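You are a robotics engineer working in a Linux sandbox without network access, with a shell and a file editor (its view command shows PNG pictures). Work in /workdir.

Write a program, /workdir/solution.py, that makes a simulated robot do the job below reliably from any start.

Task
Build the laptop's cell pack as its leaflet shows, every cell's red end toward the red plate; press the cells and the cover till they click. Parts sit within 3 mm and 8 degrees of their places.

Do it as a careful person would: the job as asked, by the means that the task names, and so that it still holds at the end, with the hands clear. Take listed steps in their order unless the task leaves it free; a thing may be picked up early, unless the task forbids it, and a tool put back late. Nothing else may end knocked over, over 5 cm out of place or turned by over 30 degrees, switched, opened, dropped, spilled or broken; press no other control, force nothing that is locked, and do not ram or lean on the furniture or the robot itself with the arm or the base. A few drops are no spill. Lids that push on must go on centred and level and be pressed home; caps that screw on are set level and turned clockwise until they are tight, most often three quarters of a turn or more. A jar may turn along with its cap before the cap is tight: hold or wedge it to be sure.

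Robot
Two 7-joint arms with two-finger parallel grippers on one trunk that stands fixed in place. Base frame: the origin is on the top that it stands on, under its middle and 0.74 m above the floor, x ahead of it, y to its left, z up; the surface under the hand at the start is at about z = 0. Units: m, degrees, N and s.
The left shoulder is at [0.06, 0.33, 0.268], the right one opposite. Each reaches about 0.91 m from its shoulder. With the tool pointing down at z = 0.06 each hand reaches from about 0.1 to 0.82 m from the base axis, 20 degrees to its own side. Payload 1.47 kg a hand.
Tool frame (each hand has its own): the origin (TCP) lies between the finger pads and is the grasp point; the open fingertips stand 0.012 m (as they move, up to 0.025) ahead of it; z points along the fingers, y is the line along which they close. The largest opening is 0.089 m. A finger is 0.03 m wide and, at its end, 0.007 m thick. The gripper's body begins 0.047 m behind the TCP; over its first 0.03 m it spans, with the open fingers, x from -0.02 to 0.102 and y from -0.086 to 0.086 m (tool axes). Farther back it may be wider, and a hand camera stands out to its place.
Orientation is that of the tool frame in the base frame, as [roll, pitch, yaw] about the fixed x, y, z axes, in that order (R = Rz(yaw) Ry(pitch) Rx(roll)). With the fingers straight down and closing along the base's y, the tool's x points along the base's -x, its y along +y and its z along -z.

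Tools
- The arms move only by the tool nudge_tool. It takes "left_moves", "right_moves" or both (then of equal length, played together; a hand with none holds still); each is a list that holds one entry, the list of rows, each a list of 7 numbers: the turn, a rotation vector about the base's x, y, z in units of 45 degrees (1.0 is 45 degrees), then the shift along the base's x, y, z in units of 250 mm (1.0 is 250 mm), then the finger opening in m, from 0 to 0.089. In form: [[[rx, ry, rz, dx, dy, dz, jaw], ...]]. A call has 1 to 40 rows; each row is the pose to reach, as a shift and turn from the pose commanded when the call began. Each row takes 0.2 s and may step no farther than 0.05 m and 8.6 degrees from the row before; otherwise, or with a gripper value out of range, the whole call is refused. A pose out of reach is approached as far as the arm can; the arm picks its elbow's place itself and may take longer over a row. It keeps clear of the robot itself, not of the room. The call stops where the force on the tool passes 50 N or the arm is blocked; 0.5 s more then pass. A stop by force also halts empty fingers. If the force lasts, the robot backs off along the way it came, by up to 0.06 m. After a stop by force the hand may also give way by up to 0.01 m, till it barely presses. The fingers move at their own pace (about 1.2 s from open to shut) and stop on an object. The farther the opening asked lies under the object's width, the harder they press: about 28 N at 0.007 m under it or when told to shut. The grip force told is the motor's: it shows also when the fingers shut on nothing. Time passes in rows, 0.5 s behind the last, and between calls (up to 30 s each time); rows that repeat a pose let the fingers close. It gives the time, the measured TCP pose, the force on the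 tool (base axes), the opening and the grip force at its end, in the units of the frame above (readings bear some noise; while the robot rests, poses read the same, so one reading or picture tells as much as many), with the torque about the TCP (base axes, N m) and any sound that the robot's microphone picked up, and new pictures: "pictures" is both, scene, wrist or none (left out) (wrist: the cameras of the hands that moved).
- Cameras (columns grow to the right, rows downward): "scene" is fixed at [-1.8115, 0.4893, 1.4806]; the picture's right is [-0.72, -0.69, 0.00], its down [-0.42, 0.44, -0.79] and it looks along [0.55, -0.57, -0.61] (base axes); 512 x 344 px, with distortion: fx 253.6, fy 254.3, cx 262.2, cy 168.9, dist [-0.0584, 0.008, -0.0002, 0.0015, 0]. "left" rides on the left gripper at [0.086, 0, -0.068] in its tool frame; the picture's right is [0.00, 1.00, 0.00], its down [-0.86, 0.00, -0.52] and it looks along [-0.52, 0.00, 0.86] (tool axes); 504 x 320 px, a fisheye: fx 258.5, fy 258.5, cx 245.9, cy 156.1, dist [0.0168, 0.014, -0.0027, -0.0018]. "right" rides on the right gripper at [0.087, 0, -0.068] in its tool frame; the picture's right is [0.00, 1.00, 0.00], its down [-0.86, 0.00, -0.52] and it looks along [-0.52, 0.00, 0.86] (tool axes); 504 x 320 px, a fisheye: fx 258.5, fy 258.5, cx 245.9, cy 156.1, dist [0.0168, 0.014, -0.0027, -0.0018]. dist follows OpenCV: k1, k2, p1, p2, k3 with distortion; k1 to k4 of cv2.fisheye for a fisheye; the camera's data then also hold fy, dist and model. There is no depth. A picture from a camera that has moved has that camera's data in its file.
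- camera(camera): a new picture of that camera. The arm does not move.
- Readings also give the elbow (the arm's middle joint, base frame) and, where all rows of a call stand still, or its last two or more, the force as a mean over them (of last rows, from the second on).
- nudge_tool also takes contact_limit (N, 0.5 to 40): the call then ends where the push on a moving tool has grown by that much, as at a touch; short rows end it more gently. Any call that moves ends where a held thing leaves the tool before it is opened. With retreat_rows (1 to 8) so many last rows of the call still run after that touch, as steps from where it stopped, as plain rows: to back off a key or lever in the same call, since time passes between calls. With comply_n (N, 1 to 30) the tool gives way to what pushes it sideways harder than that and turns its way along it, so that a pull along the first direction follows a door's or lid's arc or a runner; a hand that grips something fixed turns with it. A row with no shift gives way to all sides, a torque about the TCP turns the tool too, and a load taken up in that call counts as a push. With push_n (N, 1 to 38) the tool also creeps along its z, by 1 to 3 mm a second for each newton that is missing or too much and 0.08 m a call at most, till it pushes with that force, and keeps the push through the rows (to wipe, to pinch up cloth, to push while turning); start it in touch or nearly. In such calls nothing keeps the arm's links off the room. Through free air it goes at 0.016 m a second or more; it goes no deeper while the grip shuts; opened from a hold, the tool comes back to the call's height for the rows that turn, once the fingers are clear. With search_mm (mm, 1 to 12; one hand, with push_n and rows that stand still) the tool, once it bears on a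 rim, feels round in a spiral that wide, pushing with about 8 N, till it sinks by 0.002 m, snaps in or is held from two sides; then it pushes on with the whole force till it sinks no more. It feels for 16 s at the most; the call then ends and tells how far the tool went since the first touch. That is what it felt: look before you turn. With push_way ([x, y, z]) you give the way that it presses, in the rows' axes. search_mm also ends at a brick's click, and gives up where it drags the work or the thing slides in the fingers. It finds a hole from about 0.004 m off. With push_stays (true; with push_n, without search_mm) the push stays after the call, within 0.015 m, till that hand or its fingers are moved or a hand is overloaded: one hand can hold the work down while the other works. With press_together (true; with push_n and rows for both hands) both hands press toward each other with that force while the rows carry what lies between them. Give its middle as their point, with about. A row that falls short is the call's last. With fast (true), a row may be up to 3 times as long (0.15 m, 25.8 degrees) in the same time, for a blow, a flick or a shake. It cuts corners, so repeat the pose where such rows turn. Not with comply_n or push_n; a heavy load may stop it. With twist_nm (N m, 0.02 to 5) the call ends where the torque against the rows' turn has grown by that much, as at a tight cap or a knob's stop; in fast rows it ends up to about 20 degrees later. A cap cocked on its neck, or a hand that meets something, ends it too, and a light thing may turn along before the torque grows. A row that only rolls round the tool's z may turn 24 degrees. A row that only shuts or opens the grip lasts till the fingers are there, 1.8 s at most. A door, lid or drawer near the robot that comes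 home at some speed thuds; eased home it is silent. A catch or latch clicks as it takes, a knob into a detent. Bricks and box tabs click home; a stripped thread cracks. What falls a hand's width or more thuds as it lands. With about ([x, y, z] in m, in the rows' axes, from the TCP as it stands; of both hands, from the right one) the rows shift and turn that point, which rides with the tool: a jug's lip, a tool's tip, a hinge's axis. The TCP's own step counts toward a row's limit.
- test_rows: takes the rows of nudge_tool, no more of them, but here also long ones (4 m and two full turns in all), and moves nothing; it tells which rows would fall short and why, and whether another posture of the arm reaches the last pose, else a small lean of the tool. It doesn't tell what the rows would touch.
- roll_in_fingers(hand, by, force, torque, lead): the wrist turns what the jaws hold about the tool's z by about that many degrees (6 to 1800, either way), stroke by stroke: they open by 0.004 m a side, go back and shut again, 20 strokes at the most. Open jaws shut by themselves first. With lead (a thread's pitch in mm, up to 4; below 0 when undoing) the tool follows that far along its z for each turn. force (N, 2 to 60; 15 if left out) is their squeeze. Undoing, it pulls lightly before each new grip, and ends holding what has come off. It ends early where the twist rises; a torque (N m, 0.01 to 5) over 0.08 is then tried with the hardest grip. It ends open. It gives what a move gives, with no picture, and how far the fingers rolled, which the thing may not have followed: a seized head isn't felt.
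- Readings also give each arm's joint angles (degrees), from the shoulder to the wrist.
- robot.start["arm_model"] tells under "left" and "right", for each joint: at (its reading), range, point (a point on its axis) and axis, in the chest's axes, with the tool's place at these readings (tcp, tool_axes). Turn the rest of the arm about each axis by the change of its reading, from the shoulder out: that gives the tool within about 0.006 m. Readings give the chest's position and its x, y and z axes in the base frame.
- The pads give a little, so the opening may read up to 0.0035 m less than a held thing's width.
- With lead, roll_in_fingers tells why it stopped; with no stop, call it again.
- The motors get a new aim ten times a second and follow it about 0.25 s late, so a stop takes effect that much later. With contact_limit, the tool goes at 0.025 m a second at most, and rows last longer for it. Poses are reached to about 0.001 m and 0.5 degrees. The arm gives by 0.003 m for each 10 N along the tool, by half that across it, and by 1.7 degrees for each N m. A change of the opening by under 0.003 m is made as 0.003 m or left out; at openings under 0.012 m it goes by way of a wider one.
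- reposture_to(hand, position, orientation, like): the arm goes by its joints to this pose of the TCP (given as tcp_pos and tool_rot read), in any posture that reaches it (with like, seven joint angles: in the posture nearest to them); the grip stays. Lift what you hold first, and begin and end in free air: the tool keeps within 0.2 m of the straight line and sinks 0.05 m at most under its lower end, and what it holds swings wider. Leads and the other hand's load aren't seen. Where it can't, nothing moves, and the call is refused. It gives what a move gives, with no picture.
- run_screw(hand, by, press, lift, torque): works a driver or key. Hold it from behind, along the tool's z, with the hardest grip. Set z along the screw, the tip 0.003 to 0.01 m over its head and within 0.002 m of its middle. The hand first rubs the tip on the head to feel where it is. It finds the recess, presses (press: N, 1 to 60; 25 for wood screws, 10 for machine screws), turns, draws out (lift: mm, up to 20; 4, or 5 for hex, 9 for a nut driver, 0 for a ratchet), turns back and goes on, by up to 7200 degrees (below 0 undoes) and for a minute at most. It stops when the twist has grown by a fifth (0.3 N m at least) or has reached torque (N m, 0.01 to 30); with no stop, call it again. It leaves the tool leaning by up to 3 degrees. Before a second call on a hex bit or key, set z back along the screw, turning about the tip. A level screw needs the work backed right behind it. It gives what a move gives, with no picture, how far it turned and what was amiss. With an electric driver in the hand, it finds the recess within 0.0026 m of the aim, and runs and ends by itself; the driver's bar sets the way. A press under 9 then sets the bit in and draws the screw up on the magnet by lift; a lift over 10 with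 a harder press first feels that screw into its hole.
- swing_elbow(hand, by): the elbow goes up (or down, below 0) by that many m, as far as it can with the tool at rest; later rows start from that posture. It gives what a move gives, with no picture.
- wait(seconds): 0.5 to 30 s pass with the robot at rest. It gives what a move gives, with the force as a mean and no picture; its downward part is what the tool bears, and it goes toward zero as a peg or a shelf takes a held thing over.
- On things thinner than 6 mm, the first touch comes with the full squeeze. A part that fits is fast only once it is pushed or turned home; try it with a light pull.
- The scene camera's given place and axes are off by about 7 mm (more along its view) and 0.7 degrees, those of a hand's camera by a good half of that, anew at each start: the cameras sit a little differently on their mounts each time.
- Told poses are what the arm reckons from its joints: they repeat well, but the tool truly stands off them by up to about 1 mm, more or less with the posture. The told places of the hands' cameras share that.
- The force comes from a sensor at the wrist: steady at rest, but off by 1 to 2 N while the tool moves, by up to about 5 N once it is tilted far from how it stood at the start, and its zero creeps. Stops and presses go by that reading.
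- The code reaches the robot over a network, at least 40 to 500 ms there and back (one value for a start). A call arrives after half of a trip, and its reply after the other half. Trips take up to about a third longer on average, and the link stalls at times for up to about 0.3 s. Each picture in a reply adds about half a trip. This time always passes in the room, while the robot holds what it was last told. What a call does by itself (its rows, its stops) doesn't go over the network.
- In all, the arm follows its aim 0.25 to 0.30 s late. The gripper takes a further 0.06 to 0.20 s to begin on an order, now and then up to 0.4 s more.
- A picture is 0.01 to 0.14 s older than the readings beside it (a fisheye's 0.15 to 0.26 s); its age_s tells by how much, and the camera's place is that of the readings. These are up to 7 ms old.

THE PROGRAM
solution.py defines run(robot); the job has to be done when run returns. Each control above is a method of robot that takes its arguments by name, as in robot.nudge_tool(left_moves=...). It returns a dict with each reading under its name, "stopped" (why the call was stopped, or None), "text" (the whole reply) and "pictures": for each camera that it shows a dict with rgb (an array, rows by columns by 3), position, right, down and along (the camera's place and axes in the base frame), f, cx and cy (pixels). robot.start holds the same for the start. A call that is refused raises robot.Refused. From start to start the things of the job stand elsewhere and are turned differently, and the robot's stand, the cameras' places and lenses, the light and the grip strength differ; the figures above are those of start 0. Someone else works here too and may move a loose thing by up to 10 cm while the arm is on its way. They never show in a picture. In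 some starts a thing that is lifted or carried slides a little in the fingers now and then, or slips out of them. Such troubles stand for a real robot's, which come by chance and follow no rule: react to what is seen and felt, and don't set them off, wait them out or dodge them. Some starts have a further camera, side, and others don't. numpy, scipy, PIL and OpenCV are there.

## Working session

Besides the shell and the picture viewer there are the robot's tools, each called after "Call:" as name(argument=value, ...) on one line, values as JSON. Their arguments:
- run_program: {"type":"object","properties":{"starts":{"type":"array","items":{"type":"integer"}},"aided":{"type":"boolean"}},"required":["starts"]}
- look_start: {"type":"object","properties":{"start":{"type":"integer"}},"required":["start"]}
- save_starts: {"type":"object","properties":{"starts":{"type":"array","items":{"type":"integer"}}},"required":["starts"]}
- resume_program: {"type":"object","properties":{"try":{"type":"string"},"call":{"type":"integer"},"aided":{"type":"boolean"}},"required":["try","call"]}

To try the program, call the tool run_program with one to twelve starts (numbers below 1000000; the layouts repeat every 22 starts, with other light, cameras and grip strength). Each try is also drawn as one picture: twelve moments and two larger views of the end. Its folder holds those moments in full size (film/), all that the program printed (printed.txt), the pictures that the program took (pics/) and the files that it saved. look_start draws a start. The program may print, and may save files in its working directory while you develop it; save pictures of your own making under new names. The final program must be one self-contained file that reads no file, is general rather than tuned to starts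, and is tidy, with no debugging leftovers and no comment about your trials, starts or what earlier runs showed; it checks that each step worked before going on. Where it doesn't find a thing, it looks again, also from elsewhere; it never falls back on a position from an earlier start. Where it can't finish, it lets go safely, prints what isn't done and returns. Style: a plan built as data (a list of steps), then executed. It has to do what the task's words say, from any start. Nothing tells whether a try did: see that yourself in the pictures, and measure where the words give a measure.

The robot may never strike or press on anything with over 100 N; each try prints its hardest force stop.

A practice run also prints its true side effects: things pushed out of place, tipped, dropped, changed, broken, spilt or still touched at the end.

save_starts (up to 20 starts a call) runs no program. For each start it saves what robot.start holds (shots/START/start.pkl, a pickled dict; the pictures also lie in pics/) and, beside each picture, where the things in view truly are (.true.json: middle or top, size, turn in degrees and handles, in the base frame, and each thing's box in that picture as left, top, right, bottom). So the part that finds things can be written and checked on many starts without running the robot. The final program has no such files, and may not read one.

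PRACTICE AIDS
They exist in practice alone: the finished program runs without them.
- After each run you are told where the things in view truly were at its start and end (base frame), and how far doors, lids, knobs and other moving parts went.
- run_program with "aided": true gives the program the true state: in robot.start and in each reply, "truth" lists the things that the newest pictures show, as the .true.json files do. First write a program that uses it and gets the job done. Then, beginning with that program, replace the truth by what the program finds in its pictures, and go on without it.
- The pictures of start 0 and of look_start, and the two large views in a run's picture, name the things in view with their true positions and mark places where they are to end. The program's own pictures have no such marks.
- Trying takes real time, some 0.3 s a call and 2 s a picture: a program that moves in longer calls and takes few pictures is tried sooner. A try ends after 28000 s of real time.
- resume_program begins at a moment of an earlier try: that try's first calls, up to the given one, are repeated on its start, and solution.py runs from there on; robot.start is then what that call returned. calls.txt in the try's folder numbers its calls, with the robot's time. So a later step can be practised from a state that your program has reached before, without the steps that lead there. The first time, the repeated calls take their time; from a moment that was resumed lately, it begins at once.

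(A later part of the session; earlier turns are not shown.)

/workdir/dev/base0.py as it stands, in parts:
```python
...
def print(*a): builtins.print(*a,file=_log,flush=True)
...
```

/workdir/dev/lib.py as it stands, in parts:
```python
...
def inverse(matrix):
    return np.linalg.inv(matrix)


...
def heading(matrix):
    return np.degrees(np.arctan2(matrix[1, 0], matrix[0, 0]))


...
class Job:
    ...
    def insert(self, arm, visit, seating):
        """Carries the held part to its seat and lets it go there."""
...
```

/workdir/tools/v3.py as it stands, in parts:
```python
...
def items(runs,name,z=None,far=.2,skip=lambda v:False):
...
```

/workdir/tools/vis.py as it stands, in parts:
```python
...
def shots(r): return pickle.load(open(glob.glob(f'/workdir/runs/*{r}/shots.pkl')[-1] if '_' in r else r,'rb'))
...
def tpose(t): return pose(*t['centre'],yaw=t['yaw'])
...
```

Call:
run_program(starts=[58,59,60,61,62,63,64,65,66,67], aided=true)

```text
start 58: the program ran to its end; ended at 821 s after 428 calls; force stops 0; side effects: none; picture: runs/052_start58/film.png
truly, at the start (base frame, m): lower battery shell middle [0.148, 0.023, 0.006], turned 83.0 degrees; black contact plate middle [0.429, 0.13, 0.014], turned -100.0 degrees; white contact plate middle [0.443, 0.209, 0.014], turned -100.0 degrees; white contact plate middle [0.422, 0.091, 0.014], turned -100.0 degrees; red contact plate middle [0.436, 0.169, 0.014], turned -100.0 degrees; green guard board middle [0.426, -0.269, 0.014], turned -76.0 degrees; green lithium cell middle [0.198, 0.197, 0.012], turned -20.0 degrees; green lithium cell middle [0.223, -0.062, 0.009], turned 75.0 degrees; green lithium cell middle [0.458, -0.123, 0.009], turned -111.0 degrees; green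 lithium cell middle [0.115, -0.211, 0.009], turned 99.0 degrees; green lithium cell middle [0.374, -0.217, 0.009], turned -79.0 degrees; green lithium cell middle [0.169, -0.152, 0.009], turned -120.0 degrees; battery cover middle [0.318, -0.057, 0.01], turned -72.0 degrees; pink plate rack middle [0.432, 0.15, 0.006], turned -100.0 degrees; pink cell rest middle [0.26, 0.166, 0.004], turned -90.0 degrees; battery leaflet middle [0.643, -0.125, 0.133], turned -81.0 degrees
truly, at the end (base frame, m): lower battery shell middle [0.147, 0.022, 0.006], turned 83.0 degrees; black contact plate middle [0.135, -0.081, 0.011], turned 83.0 degrees; white contact plate middle [0.145, -0.012, 0.011], turned 83.0 degrees; white contact plate middle [0.152, 0.057, 0.011], turned 83.0 degrees; red contact plate middle [0.158, 0.126, 0.011], turned 83.0 degrees; green guard board middle [0.123, 0.026, 0.012], turned 83.0 degrees; green lithium cell middle [0.16, 0.021, 0.012], turned 83.0 degrees; green lithium cell middle [0.138, 0.024, 0.012], turned 83.0 degrees; green lithium cell middle [0.146, 0.092, 0.012], turned 83.0 degrees; green lithium cell middle [0.152, -0.048, 0.012], turned 83.0 degrees; green lithium cell middle [0.168, 0.089, 0.012], turned 83.0 degrees; green lithium cell middle [0.129, -0.045, 0.012], turned 83.0 degrees; battery cover middle [0.147, 0.022, 0.015], turned 83.0 degrees; pink board rack middle [0.426, -0.269, 0.006], turned -76.0 degrees; pink cell rest middle [0.258, -0.29, 0.004], turned -90.0 degrees; battery leaflet middle [0.643, -0.125, 0.133], turned -81.0 degrees
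cell 1: the right hand falls short
cell 1: the right arm was stopped on its way: stopped (right hand): the held thing left the tool; the commanded pose is now the measured one
cell 3: the left hand was stopped in row 2 (left hand): the held thing left the tool; the commanded pose is now the measured one
The pack is built.

start 59: the program ran to its end; ended at 741 s after 425 calls; force stops 0; side effects: none; picture: runs/052_start59/film.png
truly, at the start (base frame, m): lower battery shell middle [0.218, 0.01, 0.006], turned 82.0 degrees; black contact plate middle [0.387, 0.232, 0.014], turned -89.0 degrees; white contact plate middle [0.386, 0.312, 0.014], turned -89.0 degrees; white contact plate middle [0.387, 0.192, 0.014], turned -89.0 degrees; red contact plate middle [0.386, 0.272, 0.014], turned -89.0 degrees; green guard board middle [0.36, -0.204, 0.014], turned -84.0 degrees; green lithium cell middle [0.244, 0.32, 0.014], turned -11.0 degrees; green lithium cell middle [0.442, 0.078, 0.009], turned -165.0 degrees; green lithium cell middle [0.055, 0.161, 0.009], turned -121.0 degrees; green lithium cell middle [0.476, -0.159, 0.009], turned -40.0 degrees; green lithium cell middle [0.311, -0.305, 0.009], turned -13.0 degrees; green lithium cell middle [0.163, -0.207, 0.009], turned -41.0 degrees; battery cover middle [0.329, 0.019, 0.01], turned -87.0 degrees; pink plate rack middle [0.386, 0.252, 0.006], turned -89.0 degrees; pink cell rest middle [0.266, 0.266, 0.004], turned -97.0 degrees; battery leaflet middle [0.594, 0.106, 0.133], turned -91.0 degrees
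truly, at the end (base frame, m): lower battery shell middle [0.219, 0.01, 0.006], turned 82.0 degrees; black contact plate middle [0.205, -0.093, 0.011], turned 82.0 degrees; white contact plate middle [0.216, -0.024, 0.011], turned 82.0 degrees; white contact plate middle [0.227, 0.044, 0.011], turned 82.0 degrees; red contact plate middle [0.236, 0.112, 0.011], turned 81.0 degrees; green guard board middle [0.196, 0.013, 0.012], turned 82.0 degrees; green lithium cell middle [0.242, 0.076, 0.012], turned 81.0 degrees; green lithium cell middle [0.22, 0.08, 0.012], turned 82.0 degrees; green lithium cell middle [0.2, -0.057, 0.012], turned 81.0 degrees; green lithium cell middle [0.222, -0.06, 0.012], turned 82.0 degrees; green lithium cell middle [0.21, 0.011, 0.012], turned 82.0 degrees; green lithium cell middle [0.232, 0.008, 0.012], turned 82.0 degrees; battery cover middle [0.219, 0.01, 0.015], turned 82.0 degrees; pink board rack middle [0.36, -0.204, 0.006], turned -84.0 degrees; letter y keycap middle [0.326, -0.352, 0.006], turned 80.0 degrees; pink cell rest middle [0.258, -0.19, 0.004], turned -90.0 degrees
cover: the shell is not where it was
The pack is built.

start 60: the program ran to its end; ended at 674 s after 365 calls; force stops 0; side effects: none; picture: runs/052_start60/film.png
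truly, at the start (base frame, m): lower battery shell middle [0.162, 0.014, 0.006], turned -48.0 degrees; black contact plate middle [0.355, 0.218, 0.014], turned -87.0 degrees; white contact plate middle [0.351, 0.298, 0.014], turned -87.0 degrees; white contact plate middle [0.356, 0.178, 0.014], turned -87.0 degrees; red contact plate middle [0.353, 0.258, 0.014], turned -87.0 degrees; green guard board middle [0.321, -0.214, 0.014], turned -86.0 degrees; green lithium cell middle [0.35, 0.391, 0.009], turned 102.0 degrees; green lithium cell middle [0.433, 0.249, 0.009], turned 92.0 degrees; green lithium cell middle [0.453, 0.143, 0.009], turned 88.0 degrees; green lithium cell middle [0.446, 0.044, 0.009], turned 98.0 degrees; green lithium cell middle [0.506, -0.208, 0.009], turned -177.0 degrees; green lithium cell middle [0.158, -0.222, 0.014], turned 140.0 degrees; battery cover middle [0.369, 0.005, 0.01], turned -89.0 degrees; pink plate rack middle [0.354, 0.238, 0.006], turned -87.0 degrees; battery leaflet middle [0.625, 0.135, 0.133], turned -94.0 degrees; pink cell rest middle [0.258, 0.25, 0.004], turned -90.0 degrees
truly, at the end (base frame, m): lower battery shell middle [0.16, 0.016, 0.006], turned -47.0 degrees; black contact plate middle [0.088, 0.091, 0.011], turned -47.0 degrees; white contact plate middle [0.135, 0.039, 0.011], turned -47.0 degrees; white contact plate middle [0.182, -0.012, 0.011], turned -47.0 degrees; red contact plate middle [0.229, -0.062, 0.011], turned -47.0 degrees; green guard board middle [0.177, 0.032, 0.012], turned -47.0 degrees; green lithium cell middle [0.15, 0.007, 0.012], turned -47.0 degrees; green lithium cell middle [0.167, 0.022, 0.012], turned -47.0 degrees; green lithium cell middle [0.197, -0.044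, 0.012], turned -47.0 degrees; green lithium cell middle [0.12, 0.073, 0.012], turned -47.0 degrees; green lithium cell middle [0.214, -0.028, 0.012], turned -47.0 degrees; green lithium cell middle [0.103, 0.058, 0.012], turned -47.0 degrees; battery cover middle [0.16, 0.016, 0.015], turned -47.0 degrees; pink board rack middle [0.321, -0.214, 0.006], turned -85.0 degrees; letter y keycap middle [0.326, -0.352, 0.006], turned 80.0 degrees; letter m keycap middle [0.274, -0.352, 0.006], turned -105.0 degrees
The pack is built.

start 61: the program ran to its end; ended at 709 s after 381 calls; force stops 0; side effects: none; picture: runs/052_start61/film.png
truly, at the start (base frame, m): lower battery shell middle [0.269, -0.082, 0.006], turned -92.0 degrees; black contact plate middle [0.402, 0.12, 0.014], turned -94.0 degrees; white contact plate middle [0.408, 0.2, 0.014], turned -94.0 degrees; white contact plate middle [0.4, 0.08, 0.014], turned -94.0 degrees; red contact plate middle [0.405, 0.16, 0.014], turned -94.0 degrees; green guard board middle [0.351, -0.308, 0.014], turned -96.0 degrees; green lithium cell middle [0.225, 0.291, 0.009], turned 100.0 degrees; green lithium cell middle [0.281, 0.311, 0.009], turned 120.0 degrees; green lithium cell middle [0.154, 0.094, 0.013], turned 172.0 degrees; green lithium cell middle [0.442, -0.16, 0.009], turned 74.0 degrees; green lithium cell middle [0.162, -0.015, 0.009], turned 48.0 degrees; green lithium cell middle [0.506, -0.256, 0.009], turned 93.0 degrees; battery cover middle [0.363, -0.086, 0.01], turned -91.0 degrees; pink plate rack middle [0.404, 0.14, 0.006], turned -94.0 degrees; battery leaflet middle [0.632, 0.032, 0.133], turned -101.0 degrees; pink cell rest middle [0.209, 0.143, 0.004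], turned -89.0 degrees
truly, at the end (base frame, m): lower battery shell middle [0.27, -0.082, 0.006], turned -92.0 degrees; battery cover middle [0.27, -0.082, 0.015], turned -92.0 degrees; pink plate rack middle [0.404, 0.14, 0.006], turned -94.0 degrees; pink cell rest middle [0.209, 0.143, 0.004], turned -89.0 degrees; battery leaflet middle [0.632, 0.032, 0.133], turned -101.0 degrees
cell 2: the cell is not where it was
The pack is built.

start 62: the program ran to its end; ended at 665 s after 371 calls; force stops 0; side effects: none; picture: runs/052_start62/film.png
truly, at the start (base frame, m): lower battery shell middle [0.262, 0.33, 0.006], turned -90.0 degrees; black contact plate middle [0.404, 0.523, 0.014], turned -71.0 degrees; white contact plate middle [0.378, 0.599, 0.014], turned -71.0 degrees; white contact plate middle [0.417, 0.485, 0.014], turned -71.0 degrees; red contact plate middle [0.391, 0.561, 0.014], turned -71.0 degrees; green guard board middle [0.365, 0.103, 0.014], turned -99.0 degrees; green lithium cell middle [0.316, 0.718, 0.009], turned -26.0 degrees; green lithium cell middle [0.174, 0.589, 0.009], turned 50.0 degrees; green lithium cell middle [0.438, 0.395, 0.009], turned 10.0 degrees; green lithium cell middle [0.446, 0.193, 0.009], turned 51.0 degrees; green lithium cell middle [0.173, 0.331, 0.009], turned 66.0 degrees; green lithium cell middle [0.131, 0.005, 0.009], turned -39.0 degrees; battery cover middle [0.352, 0.328, 0.01], turned -91.0 degrees; pink board rack middle [0.365, 0.103, 0.006], turned -99.0 degrees; letter y keycap middle [0.326, -0.052, 0.006], turned 80.0 degrees; pink plate rack middle [0.398, 0.542, 0.006], turned -71.0 degrees
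truly, at the end (base frame, m): lower battery shell middle [0.262, 0.331, 0.006], turned -91.0 degrees; green guard board middle [0.285, 0.33, 0.012], turned -91.0 degrees; green lithium cell middle [0.272, 0.4, 0.012], turned -90.0 degrees; green lithium cell middle [0.271, 0.262, 0.012], turned -90.0 degrees; green lithium cell middle [0.271, 0.331, 0.012], turned -90.0 degrees; battery cover middle [0.262, 0.331, 0.015], turned -91.0 degrees; pink cell rest middle [0.258, 0.55, 0.004], turned -90.0 degrees; pink plate rack middle [0.398, 0.542, 0.006], turned -71.0 degrees
cell 1: the cell has moved
cell 5: the cell has moved
The pack is built.

start 63: the program ran to its end; ended at 1444 s after 691 calls; force stops 0; side effects: none; picture: runs/052_start63/film.png
truly, at the start (base frame, m): lower battery shell middle [0.266, -0.129, 0.006], turned -88.0 degrees; black contact plate middle [0.362, 0.105, 0.014], turned -94.0 degrees; white contact plate middle [0.368, 0.185, 0.014], turned -94.0 degrees; white contact plate middle [0.359, 0.065, 0.014], turned -94.0 degrees; red contact plate middle [0.365, 0.145, 0.014], turned -94.0 degrees; green guard board middle [0.364, -0.345, 0.014], turned -71.0 degrees; green lithium cell middle [0.08, 0.19, 0.009], turned -40.0 degrees; green lithium cell middle [0.12, 0.091, 0.009], turned 103.0 degrees; green lithium cell middle [0.458, 0.062, 0.009], turned -68.0 degrees; green lithium cell middle [0.449, -0.145, 0.009], turned 105.0 degrees; green lithium cell middle [0.15, -0.048, 0.009], turned -135.0 degrees; green lithium cell middle [0.16, -0.308, 0.009], turned -106.0 degrees; battery cover middle [0.351, -0.093, 0.01], turned -88.0 degrees; pink board rack middle [0.364, -0.345, 0.006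], turned -71.0 degrees; pink plate rack middle [0.363, 0.125, 0.006], turned -94.0 degrees; pink cell rest middle [0.258, -0.34, 0.004], turned -90.0 degrees
truly, at the end (base frame, m): battery cover middle [0.266, -0.131, 0.015], turned -87.0 degrees; pink cell rest middle [0.258, 0.1, 0.004], turned -90.0 degrees; pink plate rack middle [0.362, 0.124, 0.006], turned -94.0 degrees; battery leaflet middle [0.635, -0.022, 0.133], turned -94.0 degrees
second white plate: the left arm was stopped on its way: stopped (left hand): the held thing left the tool; the commanded pose is now the measured one
second white plate: the left arm was stopped on its way: stopped (left hand): the held thing left the tool; the commanded pose is now the measured one
cell 2: the left hand was stopped in row 2 (left hand): the held thing left the tool; the commanded pose is now the measured one
cell 6: the right hand falls short
cell 6: the right hand falls short
cell 6: the left hand falls short
cell 6: the left hand falls short
cell 6: the left hand was stopped in row 4 (left hand): the held thing left the tool; the commanded pose is now the measured one
cell 6: the right hand was stopped in row 3 (right hand): the held thing left the tool; the commanded pose is now the measured one
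cell 6: the right hand was stopped in row 3 (right hand): the held thing left the tool; the commanded pose is now the measured one
cell 6: the right hand was stopped in row 2 (right hand): the held thing left the tool; the commanded pose is now the measured one
cell 6: the right arm does not get to its posture
cell 6: the right arm does not get to its posture
cell 6: the right arm does not get to its posture
cell 6: the right arm does not get to its posture
cell 6: the cell is not between the fingers
cell 6: the cell is not between the fingers
cell 6: the cell is not between the fingers
cover: the cover is not where it was
The pack is built.

start 64: the program ran to its end; ended at 1047 s after 525 calls; force stops 0; side effects: none; picture: runs/052_start64/film.png
truly, at the start (base frame, m): lower battery shell middle [0.212, -0.088, 0.006], turned -108.0 degrees; black contact plate middle [0.432, 0.139, 0.014], turned -88.0 degrees; white contact plate middle [0.429, 0.219, 0.014], turned -88.0 degrees; white contact plate middle [0.433, 0.099, 0.014], turned -88.0 degrees; red contact plate middle [0.431, 0.179, 0.014], turned -88.0 degrees; green guard board middle [0.356, -0.285, 0.014], turned -90.0 degrees; green lithium cell middle [0.524, 0.262, 0.009], turned 139.0 degrees; green lithium cell middle [0.444, -0.042, 0.009], turned 68.0 degrees; green lithium cell middle [0.263, 0.059, 0.009], turned 23.0 degrees; green lithium cell middle [0.072, -0.206, 0.009], turned 13.0 degrees; green lithium cell middle [0.457, -0.228, 0.009], turned -31.0 degrees; green lithium cell middle [0.461, -0.135, 0.009], turned -58.0 degrees; battery cover middle [0.359, -0.055, 0.01], turned -81.0 degrees; pink plate rack middle [0.431, 0.159, 0.006], turned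 -88.0 degrees; pink cell rest middle [0.258, 0.15, 0.004], turned -90.0 degrees; pink board rack middle [0.356, -0.285, 0.006], turned -90.0 degrees
truly, at the end (base frame, m): lower battery shell middle [0.212, -0.091, 0.006], turned -108.0 degrees; green lithium cell middle [0.2, -0.159, 0.012], turned -108.0 degrees; green lithium cell middle [0.179, -0.152, 0.012], turned -107.0 degrees; green lithium cell middle [0.221, -0.021, 0.012], turned -108.0 degrees; green lithium cell middle [0.221, -0.093, 0.012], turned -108.0 degrees; green lithium cell middle [0.242, -0.028, 0.012], turned -108.0 degrees; battery cover middle [0.212, -0.091, 0.015], turned -108.0 degrees; pink plate rack middle [0.431, 0.159, 0.006], turned -88.0 degrees; pink cell rest middle [0.258, 0.15, 0.004], turned -90.0 degrees
red plate: the left arm was stopped on its way: stopped (left hand): the held thing left the tool; the commanded pose is now the measured one
cell 1: the cell has moved
cell 2: the left hand was stopped in row 1 (left hand): the held thing left the tool; the commanded pose is now the measured one
cover: the cover has slipped out
The pack is built.

start 65: the program ran to its end; ended at 712 s after 387 calls; force stops 0; side effects: none; picture: runs/052_start65/film.png
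truly, at the start (base frame, m): lower battery shell middle [0.243, -0.075, 0.006], turned 103.0 degrees; black contact plate middle [0.38, 0.173, 0.014], turned -91.0 degrees; white contact plate middle [0.382, 0.253, 0.014], turned -91.0 degrees; white contact plate middle [0.38, 0.133, 0.014], turned -91.0 degrees; red contact plate middle [0.381, 0.213, 0.014], turned -91.0 degrees; green guard board middle [0.367, -0.261, 0.014], turned -94.0 degrees; green lithium cell middle [0.223, 0.313, 0.009], turned 10.0 degrees; green lithium cell middle [0.057, 0.155, 0.009], turned -95.0 degrees; green lithium cell middle [0.463, 0.041, 0.009], turned -78.0 degrees; green lithium cell middle [0.116, -0.236, 0.009], turned -38.0 degrees; green lithium cell middle [0.525, -0.269, 0.009], turned -100.0 degrees; green lithium cell middle [0.294, -0.384, 0.009], turned 167.0 degrees; battery cover middle [0.384, -0.067, 0.01], turned -98.0 degrees; pink plate rack middle [0.381, 0.193, 0.006], turned -91.0 degrees; battery leaflet middle [0.626, 0.043, 0.133], turned -88.0 degrees; pink cell rest middle [0.258, 0.15, 0.004], turned -90.0 degrees
truly, at the end (base frame, m): lower battery shell middle [0.245, -0.077, 0.006], turned 103.0 degrees; battery cover middle [0.245, -0.077, 0.015], turned 103.0 degrees; pink plate rack middle [0.381, 0.193, 0.006], turned -91.0 degrees; pink cell rest middle [0.258, 0.15, 0.004], turned -90.0 degrees; battery leaflet middle [0.626, 0.043, 0.133], turned -88.0 degrees
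cell 5: the right hand was stopped in row 2 (right hand): the held thing left the tool; the commanded pose is now the measured one
The pack is built.

start 66: the program ran to its end; ended at 1008 s after 499 calls; force stops 0; side effects: none; picture: runs/052_start66/film.png
truly, at the start (base frame, m): lower battery shell middle [0.269, 0.011, 0.006], turned -93.0 degrees; black contact plate middle [0.363, 0.212, 0.014], turned -90.0 degrees; white contact plate middle [0.363, 0.292, 0.014], turned -90.0 degrees; white contact plate middle [0.363, 0.172, 0.014], turned -90.0 degrees; red contact plate middle [0.363, 0.252, 0.014], turned -90.0 degrees; green guard board middle [0.327, -0.215, 0.014], turned -58.0 degrees; green lithium cell middle [0.536, 0.34, 0.009], turned -125.0 degrees; green lithium cell middle [0.151, 0.108, 0.009], turned 179.0 degrees; green lithium cell middle [0.453, 0.134, 0.009], turned -39.0 degrees; green lithium cell middle [0.091, -0.215, 0.009], turned -35.0 degrees; green lithium cell middle [0.119, -0.254, 0.009], turned 2.0 degrees; green lithium cell middle [0.466, -0.062, 0.009], turned -98.0 degrees; battery cover middle [0.359, 0.026, 0.01], turned -87.0 degrees; pink plate rack middle [0.363, 0.232, 0.006], turned -90.0 degrees; pink cell rest middle [0.258, 0.25, 0.004], turned -90.0 degrees; battery leaflet middle [0.633, 0.036, 0.133], turned -87.0 degrees
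truly, at the end (base frame, m): lower battery shell middle [0.27, 0.01, 0.006], turned -93.0 degrees; battery cover middle [0.27, 0.01, 0.015], turned -93.0 degrees; pink plate rack middle [0.363, 0.232, 0.006], turned -90.0 degrees; pink cell rest middle [0.258, 0.25, 0.004], turned -90.0 degrees; battery leaflet middle [0.633, 0.036, 0.133], turned -87.0 degrees
first white plate: the left arm was stopped on its way: stopped (left hand): the held thing left the tool; the commanded pose is now the measured one
cell 5: the left hand was stopped in row 2 (left hand): the held thing left the tool; the commanded pose is now the measured one
cell 6: the left hand falls short
cell 6: the left hand falls short
cell 6: the right hand falls short
cell 6: the right hand falls short
cell 6: the left hand was stopped in row 2 (left hand): the held thing left the tool; the commanded pose is now the measured one
cell 6: the left arm does not get to its posture
cell 6: the left arm does not get to its posture
The pack is built.

start 67: the program ran to its end; ended at 669 s after 386 calls; force stops 0; side effects: none; picture: runs/052_start67/film.png
truly, at the start (base frame, m): lower battery shell middle [0.275, -0.031, 0.006], turned -97.0 degrees; black contact plate middle [0.36, 0.18, 0.014], turned -97.0 degrees; white contact plate middle [0.37, 0.259, 0.014], turned -97.0 degrees; white contact plate middle [0.355, 0.14, 0.014], turned -97.0 degrees; red contact plate middle [0.365, 0.22, 0.014], turned -97.0 degrees; green guard board middle [0.348, -0.245, 0.014], turned -78.0 degrees; green lithium cell middle [0.515, 0.198, 0.009], turned 109.0 degrees; green lithium cell middle [0.227, 0.359, 0.009], turned 107.0 degrees; green lithium cell middle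 [0.157, -0.013, 0.009], turned -117.0 degrees; green lithium cell middle [0.437, -0.231, 0.009], turned 29.0 degrees; green lithium cell middle [0.434, -0.135, 0.009], turned -164.0 degrees; green lithium cell middle [0.19, -0.291, 0.012], turned -49.0 degrees; battery cover middle [0.449, 0.079, 0.01], turned -90.0 degrees; battery leaflet middle [0.63, -0.067, 0.133], turned -87.0 degrees; pink plate rack middle [0.363, 0.2, 0.006], turned -97.0 degrees; pink board rack middle [0.348, -0.245, 0.006], turned -78.0 degrees
truly, at the end (base frame, m): lower battery shell middle [0.275, -0.032, 0.006], turned -97.0 degrees; battery cover middle [0.275, -0.032, 0.015], turned -97.0 degrees; pink plate rack middle [0.363, 0.2, 0.006], turned -97.0 degrees; pink cell rest middle [0.258, 0.2, 0.004], turned -90.0 degrees
second white plate: the left hand was stopped in row 4 (left hand): the held thing left the tool; the commanded pose is now the measured one
The pack is built.
```

```bash
cd /workdir && cat > tools/inside.py <<'E'
# inside.py BATCH: last true pose of everything in the shell's frame
import sys; sys.path.insert(0,'/workdir/tools')
from vis import *
for d in sorted(glob.glob(f'/workdir/runs/{sys.argv[1]}_*')):
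    S=shots(d.split('/')[-1]); shell=None; last={}
    for s in S:
        for t in s['truth']:
            if 'lower battery' in t['name']: shell=tpose(t)
        for t in s['truth']:
            if shell is not None and any(k in t['name'] for k in ('contact plate','guard','lithium')) and 'centre' in t:
                p=(inverse(shell)@tpose(t))[:3,3]*1e3; p[2]+=6
                if abs(p[0])<115 and abs(p[1])<30 and p[2]<14.5:
                    n=t['name'].split(); n=n[0] if n[1]=='contact' else n[2]
                    last[n,int(round(p[0]/34.5)),int(p[1]>-2) if n=='cell' else 0]=(p[2],(t['yaw']-heading(shell)+180)%360-180,t['tilt'])
    bad=[(k,np.round(v)) for k,v in last.items() if v[0]>12.6 or v[2]>3 or (k[0] in('cell','board') and abs(v[1])>3)]
    print(d[-7:],len(last),' '.join(f'{k[0][0]}{k[1]}' for k in sorted(last)),bad)
E
python3 tools/inside.py 052; python3 tools/inside.py 051; awk '/== STEP cell 6/{f=1} f' runs/052_start63/log.txt | grep -v 'track\|hold cell\|book' | grep -B2 -A1 'TROUBLE\| take' | cut -c1-190 | head -120
```

```text
start58 11 b-3 b0 c-2 c-2 c0 c0 c2 c2 r3 w-1 w1 [(('cell', 2, 1), array([12.,  0., 64.])), (('cell', 0, 1), array([12.,  0.,  8.])), (('cell', -2, 1), array([12.,  0., 22.])), (('cell', 2, 0), array([ 12.,   0., 143.])), (('cell', 0, 0), array([12.,  0., 97.])), (('cell', -2, 0), array([12.,  0., 20.]))]
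start59 11 b-3 b0 c-2 c-2 c0 c0 c2 c2 r3 w-1 w1 [(('cell', 2, 1), array([12.,  0.,  7.])), (('cell', 0, 1), array([12.,  0.,  7.])), (('cell', -2, 1), array([12., -1.,  7.])), (('cell', 2, 0), array([12., -1.,  7.])), (('cell', 0, 0), array([12.,  0.,  7.])), (('cell', -2, 0), array([12.,  0., 11.]))]
start60 11 b-3 b0 c-2 c-2 c0 c0 c2 c2 r3 w-1 w1 [(('cell', 2, 1), array([12.,  0., 12.])), (('cell', 0, 1), array([12.,  0., 36.])), (('cell', -2, 1), array([12.,  0., 42.])), (('cell', 2, 0), array([12.,  0.,  6.])), (('cell', 0, 0), array([12.,  0.,  7.])), (('cell', -2, 0), array([ 12.,   0., 141.]))]
start61 11 b-3 b0 c-2 c-2 c0 c0 c2 c2 r3 w-1 w1 [(('cell', 2, 1), array([12.,  0., 25.])), (('cell', 0, 1), array([12.,  0.,  8.])), (('cell', -2, 1), array([12.,  0., 20.])), (('cell', 0, 0), array([12.,  0.,  5.])), (('cell', -2, 0), array([ 12.,   0., 113.]))]
start62 11 b-3 b0 c-2 c-2 c0 c0 c2 c2 r3 w-1 w1 [(('cell', 2, 1), array([12.,  1., 31.])), (('cell', -2, 1), array([12.,  0.,  5.])), (('cell', 2, 0), array([12.,  0.,  7.])), (('cell', 0, 0), array([12.,  0., 37.])), (('cell', -2, 0), array([12.,  1., 25.]))]
start63 11 b-3 b0 c-2 c-2 c0 c0 c2 c2 r3 w-1 w1 [(('white', -1, 0), array([ 11.,  -1., 180.])), (('cell', 2, 1), array([12., -1.,  8.])), (('cell', 0, 1), array([12., -1., 53.])), (('cell', -2, 1), array([12.,  0.,  4.])), (('cell', 2, 0), array([12.,  0.,  6.])), (('cell', 0, 0), array([12.,  0., 28.])), (('cell', -2, 0), array([ 12.,  -1., 108.]))]
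start64 11 b-3 b0 c-2 c-2 c0 c0 c2 c2 r3 w-1 w1 [(('cell', 0, 1), array([12.,  0.,  7.])), (('cell', -2, 1), array([12.,  0.,  7.])), (('cell', 2, 0), array([ 12.,   0., 124.])), (('cell', 0, 0), array([12.,  0., 22.])), (('cell', -2, 0), array([12.,  0.,  7.]))]
start65 11 b-3 b0 c-2 c-2 c0 c0 c2 c2 r3 w-1 w1 [(('cell', 2, 1), array([12.,  0., 21.])), (('cell', 0, 1), array([12.,  0.,  7.])), (('cell', -2, 1), array([12.,  0.,  7.])), (('cell', 2, 0), array([12.,  0., 39.])), (('cell', 0, 0), array([12.,  0., 16.])), (('cell', -2, 0), array([12.,  0.,  7.]))]
start66 11 b-3 b0 c-2 c-2 c0 c0 c2 c2 r3 w-1 w1 [(('white', 1, 0), array([ 11.,   0., 180.])), (('cell', 0, 1), array([12.,  0., 10.])), (('cell', 2, 0), array([12., -1.,  4.])), (('cell', 0, 0), array([ 12.,   0., 154.])), (('cell', -2, 0), array([ 12.,   0., 147.]))]
start67 11 b-3 b0 c-2 c-2 c0 c0 c2 c2 r3 w-1 w1 [(('cell', 2, 1), array([12.,  0., 23.])), (('cell', 0, 1), array([12.,  0.,  7.])), (('cell', -2, 1), array([12.,  0.,  9.])), (('cell', 0, 0), array([12.,  1.,  7.])), (('cell', -2, 0), array([12.,  0.,  7.]))]
start47 11 b-3 b0 c-2 c-2 c0 c0 c2 c2 r3 w-1 w1 [(('cell', 2, 1), array([12.,  0., 22.])), (('cell', 0, 1), array([12.,  0.,  7.])), (('cell', -2, 1), array([12.,  0., 20.])), (('cell', 2, 0), array([12.,  0.,  8.])), (('cell', -2, 0), array([12.,  0.,  6.]))]
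start49 11 b-3 b0 c-2 c-2 c0 c0 c2 c2 r3 w-1 w1 [(('cell', 2, 1), array([12.,  0., 54.])), (('cell', 0, 1), array([ 12.,   0., 131.])), (('cell', -2, 1), array([12.,  0.,  4.])), (('cell', 2, 0), array([12.,  0.,  8.])), (('cell', 0, 0), array([12.,  0.,  8.])), (('cell', -2, 0), array([ 12.,   0., 160.]))]
start54 11 b-3 b0 c-2 c-2 c0 c0 c2 c2 r3 w-1 w1 [(('cell', 2, 1), array([12.,  0.,  7.])), (('cell', 0, 1), array([12.,  0.,  4.])), (('cell', 2, 0), array([12.,  0.,  7.])), (('cell', 0, 0), array([12.,  0., 24.])), (('cell', -2, 0), array([12.,  0., 20.]))]
start55 11 b-3 b0 c-2 c-2 c0 c0 c2 c2 r3 w-1 w1 [(('cell', 2, 1), array([12.,  0.,  7.])), (('cell', 0, 1), array([12.,  0.,  7.])), (('cell', -2, 1), array([12.,  0.,  7.])), (('cell', 2, 0), array([12.,  0.,  8.])), (('cell', 0, 0), array([12.,  0., 24.])), (('cell', -2, 0), array([12.,  0., 23.]))]
start56 11 b-3 b0 c-2 c-2 c0 c0 c2 c2 r3 w-1 w1 [(('cell', 2, 1), array([12.,  0., 25.])), (('cell', 0, 1), array([12.,  0., 22.])), (('cell', -2, 1), array([12.,  0.,  5.])), (('cell', 2, 0), array([12.,  0., 84.])), (('cell', 0, 0), array([12.,  0.,  7.])), (('cell', -2, 0), array([12.,  0.,  7.]))]
start57 11 b-3 b0 c-2 c-2 c0 c0 c2 c2 r3 w-1 w1 [(('cell', 2, 1), array([12.,  0., 25.])), (('cell', 0, 1), array([12.,  0., 13.])), (('cell', -2, 1), array([12.,  0., 27.])), (('cell', 2, 0), array([12.,  0.,  7.])), (('cell', 0, 0), array([12.,  0., 23.])), (('cell', -2, 0), array([12.,  1., 53.]))]
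== STEP cell 6 cpu 91
 take cell (160.7 -309.3 9.2|-105.7) right grasp (-9.4 10.0 25.9|-0.0) lean 20 18 open 27 cost 8.4 4.3 ['0.5']
  #432 t926 rep r J[ 66 -55 -50 168 -32  88 161] off 3 -> [ 173.2 -303.2  105. ] g0.0 F[ 0.1 -0.7 -0.3]  
--
  #434 t929 nud r d[0. 0. 0.] r0.0 n1 PIC104 -> [ 173.4 -303.1  105.1] g26.9 F[ 0.3 -0.7 -0.3]  
  #435 t930 nud r d[ -0.2    0.92 -38.  ] r0.1 n4 PIC105 -> [ 173.4 -303.2  101.8] g26.9 F[ 0.6 -0.7 -0.5]  
!! TROUBLE in move : the right hand falls short
== STEP cell 6 cpu 93
 take cell (160.5 -308.5 9.2|-105.6) right grasp (-9.4 10.0 25.9|-180.0) lean -20 -18 open 27 cost 8.4 4.6 ['0.7']
  #436 t935 rep r J[ 67 -55 -54 162 -31  90  86] off 5 -> [ 199.2 -303.9  126.5] g26.9 F[ 0.5 -0.5 -0.5]  
--
  #439 t940 nud r d[0. 0. 0.] r0.0 n1 PIC105 -> [ 172.7 -302.3  105.1] g26.9 F[ 0.7 -0.5 -0.2]  
  #440 t942 nud r d[ -0.4    0.94 -38.  ] r0.2 n4 PIC106 -> [ 173.  -302.4  101.5] g26.9 F[ 0.4 -0.8 -0.4]  
!! TROUBLE in move : the right hand falls short
== STEP cell 6 cpu 94
 take cell (160.1 -307.5 9.2|-105.4) left grasp (-9.4 10.0 25.9|-0.0) lean 20 18 open 27 cost 8.4 4.7 ['1.4']
  #441 t947 rep r J[ 58 -51 -47 128 -35 106 -16] off 4 -> [ 325.8 -429.6  293.9] g26.9 F[ 0.5 -0.5 -0.6]  
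--
  #447 t958 nud l d[0. 0. 0.] r0.0 n1 PIC106 -> [ 173.2 -300.7  104.9] g26.9 F[-1.3 -0.3 -0.4]  
  #448 t959 nud l d[ -0.86  -1.12 -38.  ] r0.6 n4 PIC107 -> [ 173.  -300.5  100.3] g26.9 F[-1.3 -0.5 -0.3]  
!! TROUBLE in move : the left hand falls short
== STEP cell 6 cpu 97
 take cell (159.4 -308.2 9.2|-106.0) left grasp (-9.4 10.0 25.9|-180.0) lean -20 -18 open 27 cost 8.4 4.8 ['1.4']
  #449 t966 rep l J[ 74  39 -12  86  39  57  76] off 1 -> [ 260.8 -284.8  103.5] g26.9 F[-1.3 -0.6 -0.4]  
--
  #452 t970 nud l d[0. 0. 0.] r0.0 n1 PIC107 -> [ 171.4 -301.5  104.9] g26.9 F[-1.3 -0.4 -0.5]  
  #453 t971 nud l d[  0.06   0.37 -38.  ] r0.0 n4 PIC108 -> [ 171.3 -301.4  102.7] g26.9 F[-1.3 -0.4 -0.4]  
!! TROUBLE in move : the left hand falls short
== STEP cell 6 cpu 99
 take cell (159.5 -307.8 9.2|-106.0) left grasp (-29.4 10.0 25.9|-180.0) lean -20 -18 open 27 cost 14.0 8.4 ['1.5']
  #454 t976 rep l J[ 78  35  -8  92  40  56 117] off 1 -> [ 177.1 -282.   105.6] g26.9 F[-1.3 -0.5 -0.5]  
--
  #461 t987 nud l d[ 0.1   0.42 15.85] r0.2 n4 -> [ 176.8 -282.3   47.7] g5.1 F[-1.3 -0.3 -0.6]  STOP stopped in row 4 (left hand): the held thing left the tool; the commanded pose is now th
!! STOP 461 stopped in row 4 (left hand): the held thing left the tool; the commanded pose is now the measured one
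!! TROUBLE in move : the left hand was stopped in row 4 (left hand): the held thing left the tool; the commanded pose is now the measured one
  #462 t988 nud l d[0. 0. 0.] r0.0 n1 -> [ 176.7 -282.    47.8] g7.2 F[-1.3 -0.5 -0.4]  
--
   register cell ['(278.7 -196.7 11.6|-86.9)', '(271.1 -58.9 11.6|-86.9)', '(252.7 -129.0 11.6|-86.9)', '(256.5 -197.9 11.6|-86.9)', '(274.9 -127.8 11.6|-86.9)', '(158.1 -310.0 9.2|-104.3)']
== STEP cell 6 cpu 103
 take cell (158.1 -310.0 9.2|-104.3) right grasp (-29.4 10.0 25.9|-180.0) lean -20 -18 open 27 cost 14.0 3.1 ['0.5']
  #471 t1009 rep l J[ 56 -19  -9  95  -2 113 117] off 4 -> [282.5 118.7 463. ] g23.2 F[-1.  -0.7 -0.7]  
--
  #481 t1028 nud r d[ 0.86 -0.4  15.95] r0.1 n4 -> [ 175.  -283.2   46.3] g4.5 F[ 0.5 -1.2 -0.3]  STOP stopped in row 3 (right hand): the held thing left the tool; the commanded pose is now 
!! STOP 481 stopped in row 3 (right hand): the held thing left the tool; the commanded pose is now the measured one
!! TROUBLE in move : the right hand was stopped in row 3 (right hand): the held thing left the tool; the commanded pose is now the measured one
  #482 t1029 nud r d[0. 0. 0.] r0.0 n1 -> [ 175.  -283.2   46.3] g7.2 F[ 0.6 -1.2 -0.3]  
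--
   register cell ['(278.7 -196.7 11.6|-86.9)', '(271.1 -58.9 11.6|-86.9)', '(252.7 -129.0 11.6|-86.9)', '(256.5 -197.9 11.6|-86.9)', '(274.9 -127.8 11.6|-86.9)', '(156.7 -310.9 9.2|-101.9)']
== STEP cell 6 cpu 107
 take cell (156.7 -310.9 9.2|-101.9) right grasp (-29.4 10.0 25.9|-180.0) lean -20 -18 open 27 cost 14.0 3.5 ['0.5']
  #488 t1044 rep r J[ 22 -37   4 170   0  75 -49] off 1 -> [ 172.6 -284.4  105. ] g88.8 F[ 0.7 -1.1 -0.2]  
--
  #495 t1056 nud r d[ 0.55  0.05 16.65] r0.2 n4 -> [ 172.4 -283.7   46.4] g6.7 F[ 0.7 -1.1 -0.3]  STOP stopped in row 3 (right hand): the held thing left the tool; the commanded pose is now 
!! STOP 495 stopped in row 3 (right hand): the held thing left the tool; the commanded pose is now the measured one
!! TROUBLE in move : the right hand was stopped in row 3 (right hand): the held thing left the tool; the commanded pose is now the measured one
  #496 t1057 nud r d[0. 0. 0.] r0.0 n1 -> [ 172.4 -283.7   46.2] g7.2 F[ 0.7 -1.  -0.3]  
--
   register cell ['(278.7 -196.7 11.6|-86.9)', '(271.1 -58.9 11.6|-86.9)', '(252.7 -129.0 11.6|-86.9)', '(256.5 -197.9 11.6|-86.9)', '(274.9 -127.8 11.6|-86.9)', '(154.8 -311.4 9.2|-102.0)']
== STEP cell 6 cpu 110
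 take cell (154.8 -311.4 9.2|-102.0) right grasp (-29.4 10.0 25.9|-180.0) lean -20 -18 open 27 cost 14.0 3.7 ['0.5']
  #502 t1072 rep r J[ 18 -38  10 170   3  76 -52] off 0 -> [ 171.1 -284.9  105.3] g88.8 F[ 0.7 -0.9 -0.9]  
--
  #510 t1086 nud r d[-0.38 -0.25 54.25] r0.0 n2 -> [ 170.3 -283.4  104.7] g7.2 F[ 0.3 -0.7 -0.6]  STOP stopped in row 2 (right hand): the held thing left the tool; the commanded pose is now 
!! STOP 510 stopped in row 2 (right hand): the held thing left the tool; the commanded pose is now the measured one
!! TROUBLE in move : the right hand was stopped in row 2 (right hand): the held thing left the tool; the commanded pose is now the measured one
  #511 t1087 nud r d[0. 0. 0.] r0.0 n1 -> [ 170.3 -283.3  104.7] g7.2 F[ 0.6 -0.7 -0.6]  
--
   register cell ['(278.7 -196.7 11.6|-86.9)', '(271.1 -58.9 11.6|-86.9)', '(252.7 -129.0 11.6|-86.9)', '(256.5 -197.9 11.6|-86.9)', '(274.9 -127.8 11.6|-86.9)', '(159.6 -314.9 9.2|-76.5)'] 
== STEP cell 6 cpu 113
 take cell (159.6 -314.9 9.2|-76.5) right grasp (29.9 10.6 27.3|-180.0) lean 20 -18 open 36 cost 14.3 5.0 ['1.4']
  #516 t1100 rep r J[ 19 -74 -32 160 -15  87 -32] off 1 -> [ 242.2 -357.   236. ] g88.8 F[-0.2 -0.8 -0.2]  
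--
#521 reposture_to REFUSED it found no way there; nothing moved [ 35. -65. -59. 169. -33.  88. -87.]
  #522 t1105 nud r d[-22.85   4.88 -27.88] r17.4 n3 -> [ 187.5 -343.8  119.4] g88.8 F[ 0.2 -0.4 -0.4]  
!! TROUBLE in move : the right hand falls short
#523 reposture_to REFUSED it found no way there; nothing moved [ 35. -65. -59. 169. -33.  88. -87.]
  #524 t1107 nud r d[ -9.89   1.54 -12.2 ] r7.6 n1 -> [ 187.7 -343.9  119.6] g88.8 F[ 0.3 -0.6 -0.4]  
!! TROUBLE in move : the right hand falls short
#525 reposture_to REFUSED it found no way there; nothing moved [ 35. -65. -59. 169. -33.  88. -87.]
  #526 t1108 nud r d[-10.09   1.64 -12.4 ] r7.6 n1 -> [ 187.7 -343.9  119.6] g88.8 F[ 0.3 -0.6 -0.5]  
!! TROUBLE in move : the right hand falls short
!! TROUBLE in travel : the right arm does not get to its posture
== STEP cell 6 cpu 116
 take cell (159.6 -314.9 9.2|-76.5) right grasp (29.9 10.6 27.3|-0.0) lean -20 18 open 36 cost 14.3 5.3 ['2.2']
  #527 t1113 rep r J[ 35 -62 -58 162 -32  85  -2] off 4 -> [ 223.  -367.5  128.2] g88.8 F[ 0.5 -0.9 -0.6]  
--
#530 reposture_to REFUSED it found no way there; nothing moved [ 36. -67. -60. 169. -34.  90.  95.]
  #531 t1118 nud r d[-23.03  12.51 -10.42] r45.4 n6 -> [ 182.8 -345.1  109.8] g88.8 F[ 0.4 -0.9 -0.4]  
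!! TROUBLE in move : the right hand falls short
#532 reposture_to REFUSED it found no way there; nothing moved [ 36. -67. -60. 169. -34.  90.  95.]
  #533 t1120 nud r d[-5.19  2.84 -2.6 ] r11.3 n2 -> [ 183.  -345.1  109.8] g88.8 F[ 0.6 -0.7 -0.2]  
!! TROUBLE in move : the right hand falls short
#534 reposture_to REFUSED it found no way there; nothing moved [ 36. -67. -60. 169. -34.  90.  95.]
  #535 t1121 nud r d[-5.39  2.84 -2.6 ] r11.2 n2 -> [ 183.  -345.1  109.9] g88.8 F[ 0.6 -0.7 -0.4]  
!! TROUBLE in move : the right hand falls short
!! TROUBLE in travel : the right arm does not get to its posture
== STEP cell 6 cpu 118
 take cell (159.6 -314.9 9.2|-76.5) right grasp (21.1 11.9 25.1|-180.0) lean 37 -15 open 27 cost 11.7 7.6 []
  #536 t1130 rep r J[ 31 -58 -53 164 -24  83  57] off 2 -> [ 216.  -348.   134.9] g88.8 F[ 0.5 -0.4 -0.5]  
--
#539 reposture_to REFUSED it found no way there; nothing moved [  36.  -55.  -73.  163.  -24.   85. -105.]
  #540 t1136 nud r d[-20.91   8.44 -13.97] r78.8 n10 -> [ 186.4 -337.3  111.2] g88.8 F[ 0.2 -1.1 -0.8]  
!! TROUBLE in move : the right hand falls short
#541 reposture_to REFUSED it found no way there; nothing moved [  36.  -55.  -73.  163.  -24.   85. -105.]
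  #542 t1138 nud r d[-9.52  3.95 -6.15] r37.8 n5 -> [ 186.3 -337.3  111.1] g88.8 F[ 0.5 -0.8 -1. ]  
!! TROUBLE in move : the right hand falls short
#543 reposture_to REFUSED it found no way there; nothing moved [  36.  -55.  -73.  163.  -24.   85. -105.]
  #544 t1139 nud r d[-9.42  3.95 -6.05] r38.0 n5 -> [ 186.3 -337.3  111.1] g88.8 F[ 0.6 -0.8 -0.9]  
!! TROUBLE in move : the right hand falls short
!! TROUBLE in travel : the right arm does not get to its posture
== STEP cell 6 cpu 125
 take cell (159.6 -314.9 9.2|-76.5) right grasp (-41.1 11.9 25.1|-0.0) lean 37 15 open 27 cost 21.4 4.8 []
  #545 t1150 rep r J[ 51 -41 -41 164 -22  84  44] off 3 -> [ 192.6 -314.8  119.7] g88.8 F[ 0.5 -1.1 -0.6]  
--
#548 reposture_to REFUSED it found no way there; nothing moved [ 71. -22. -16. 164. -17.  81. 151.]
  #549 t1154 nud r d[-20.69  19.53 -10.07] r45.4 n6 -> [ 175.8 -285.4  111.3] g88.8 F[ 0.8 -1.3 -0.3]  
!! TROUBLE in move : the right hand falls short
  #550 t1156 rep r J[ 61 -26 -11 159 -13  78 130] off 4 -> [ 192.2 -224.9  126.2] g88.8 F[ 0.3 -1.2 -0.5]  
--
#553 reposture_to REFUSED it found no way there; nothing moved [ 71. -22. -16. 164. -17.  81. 151.]
```

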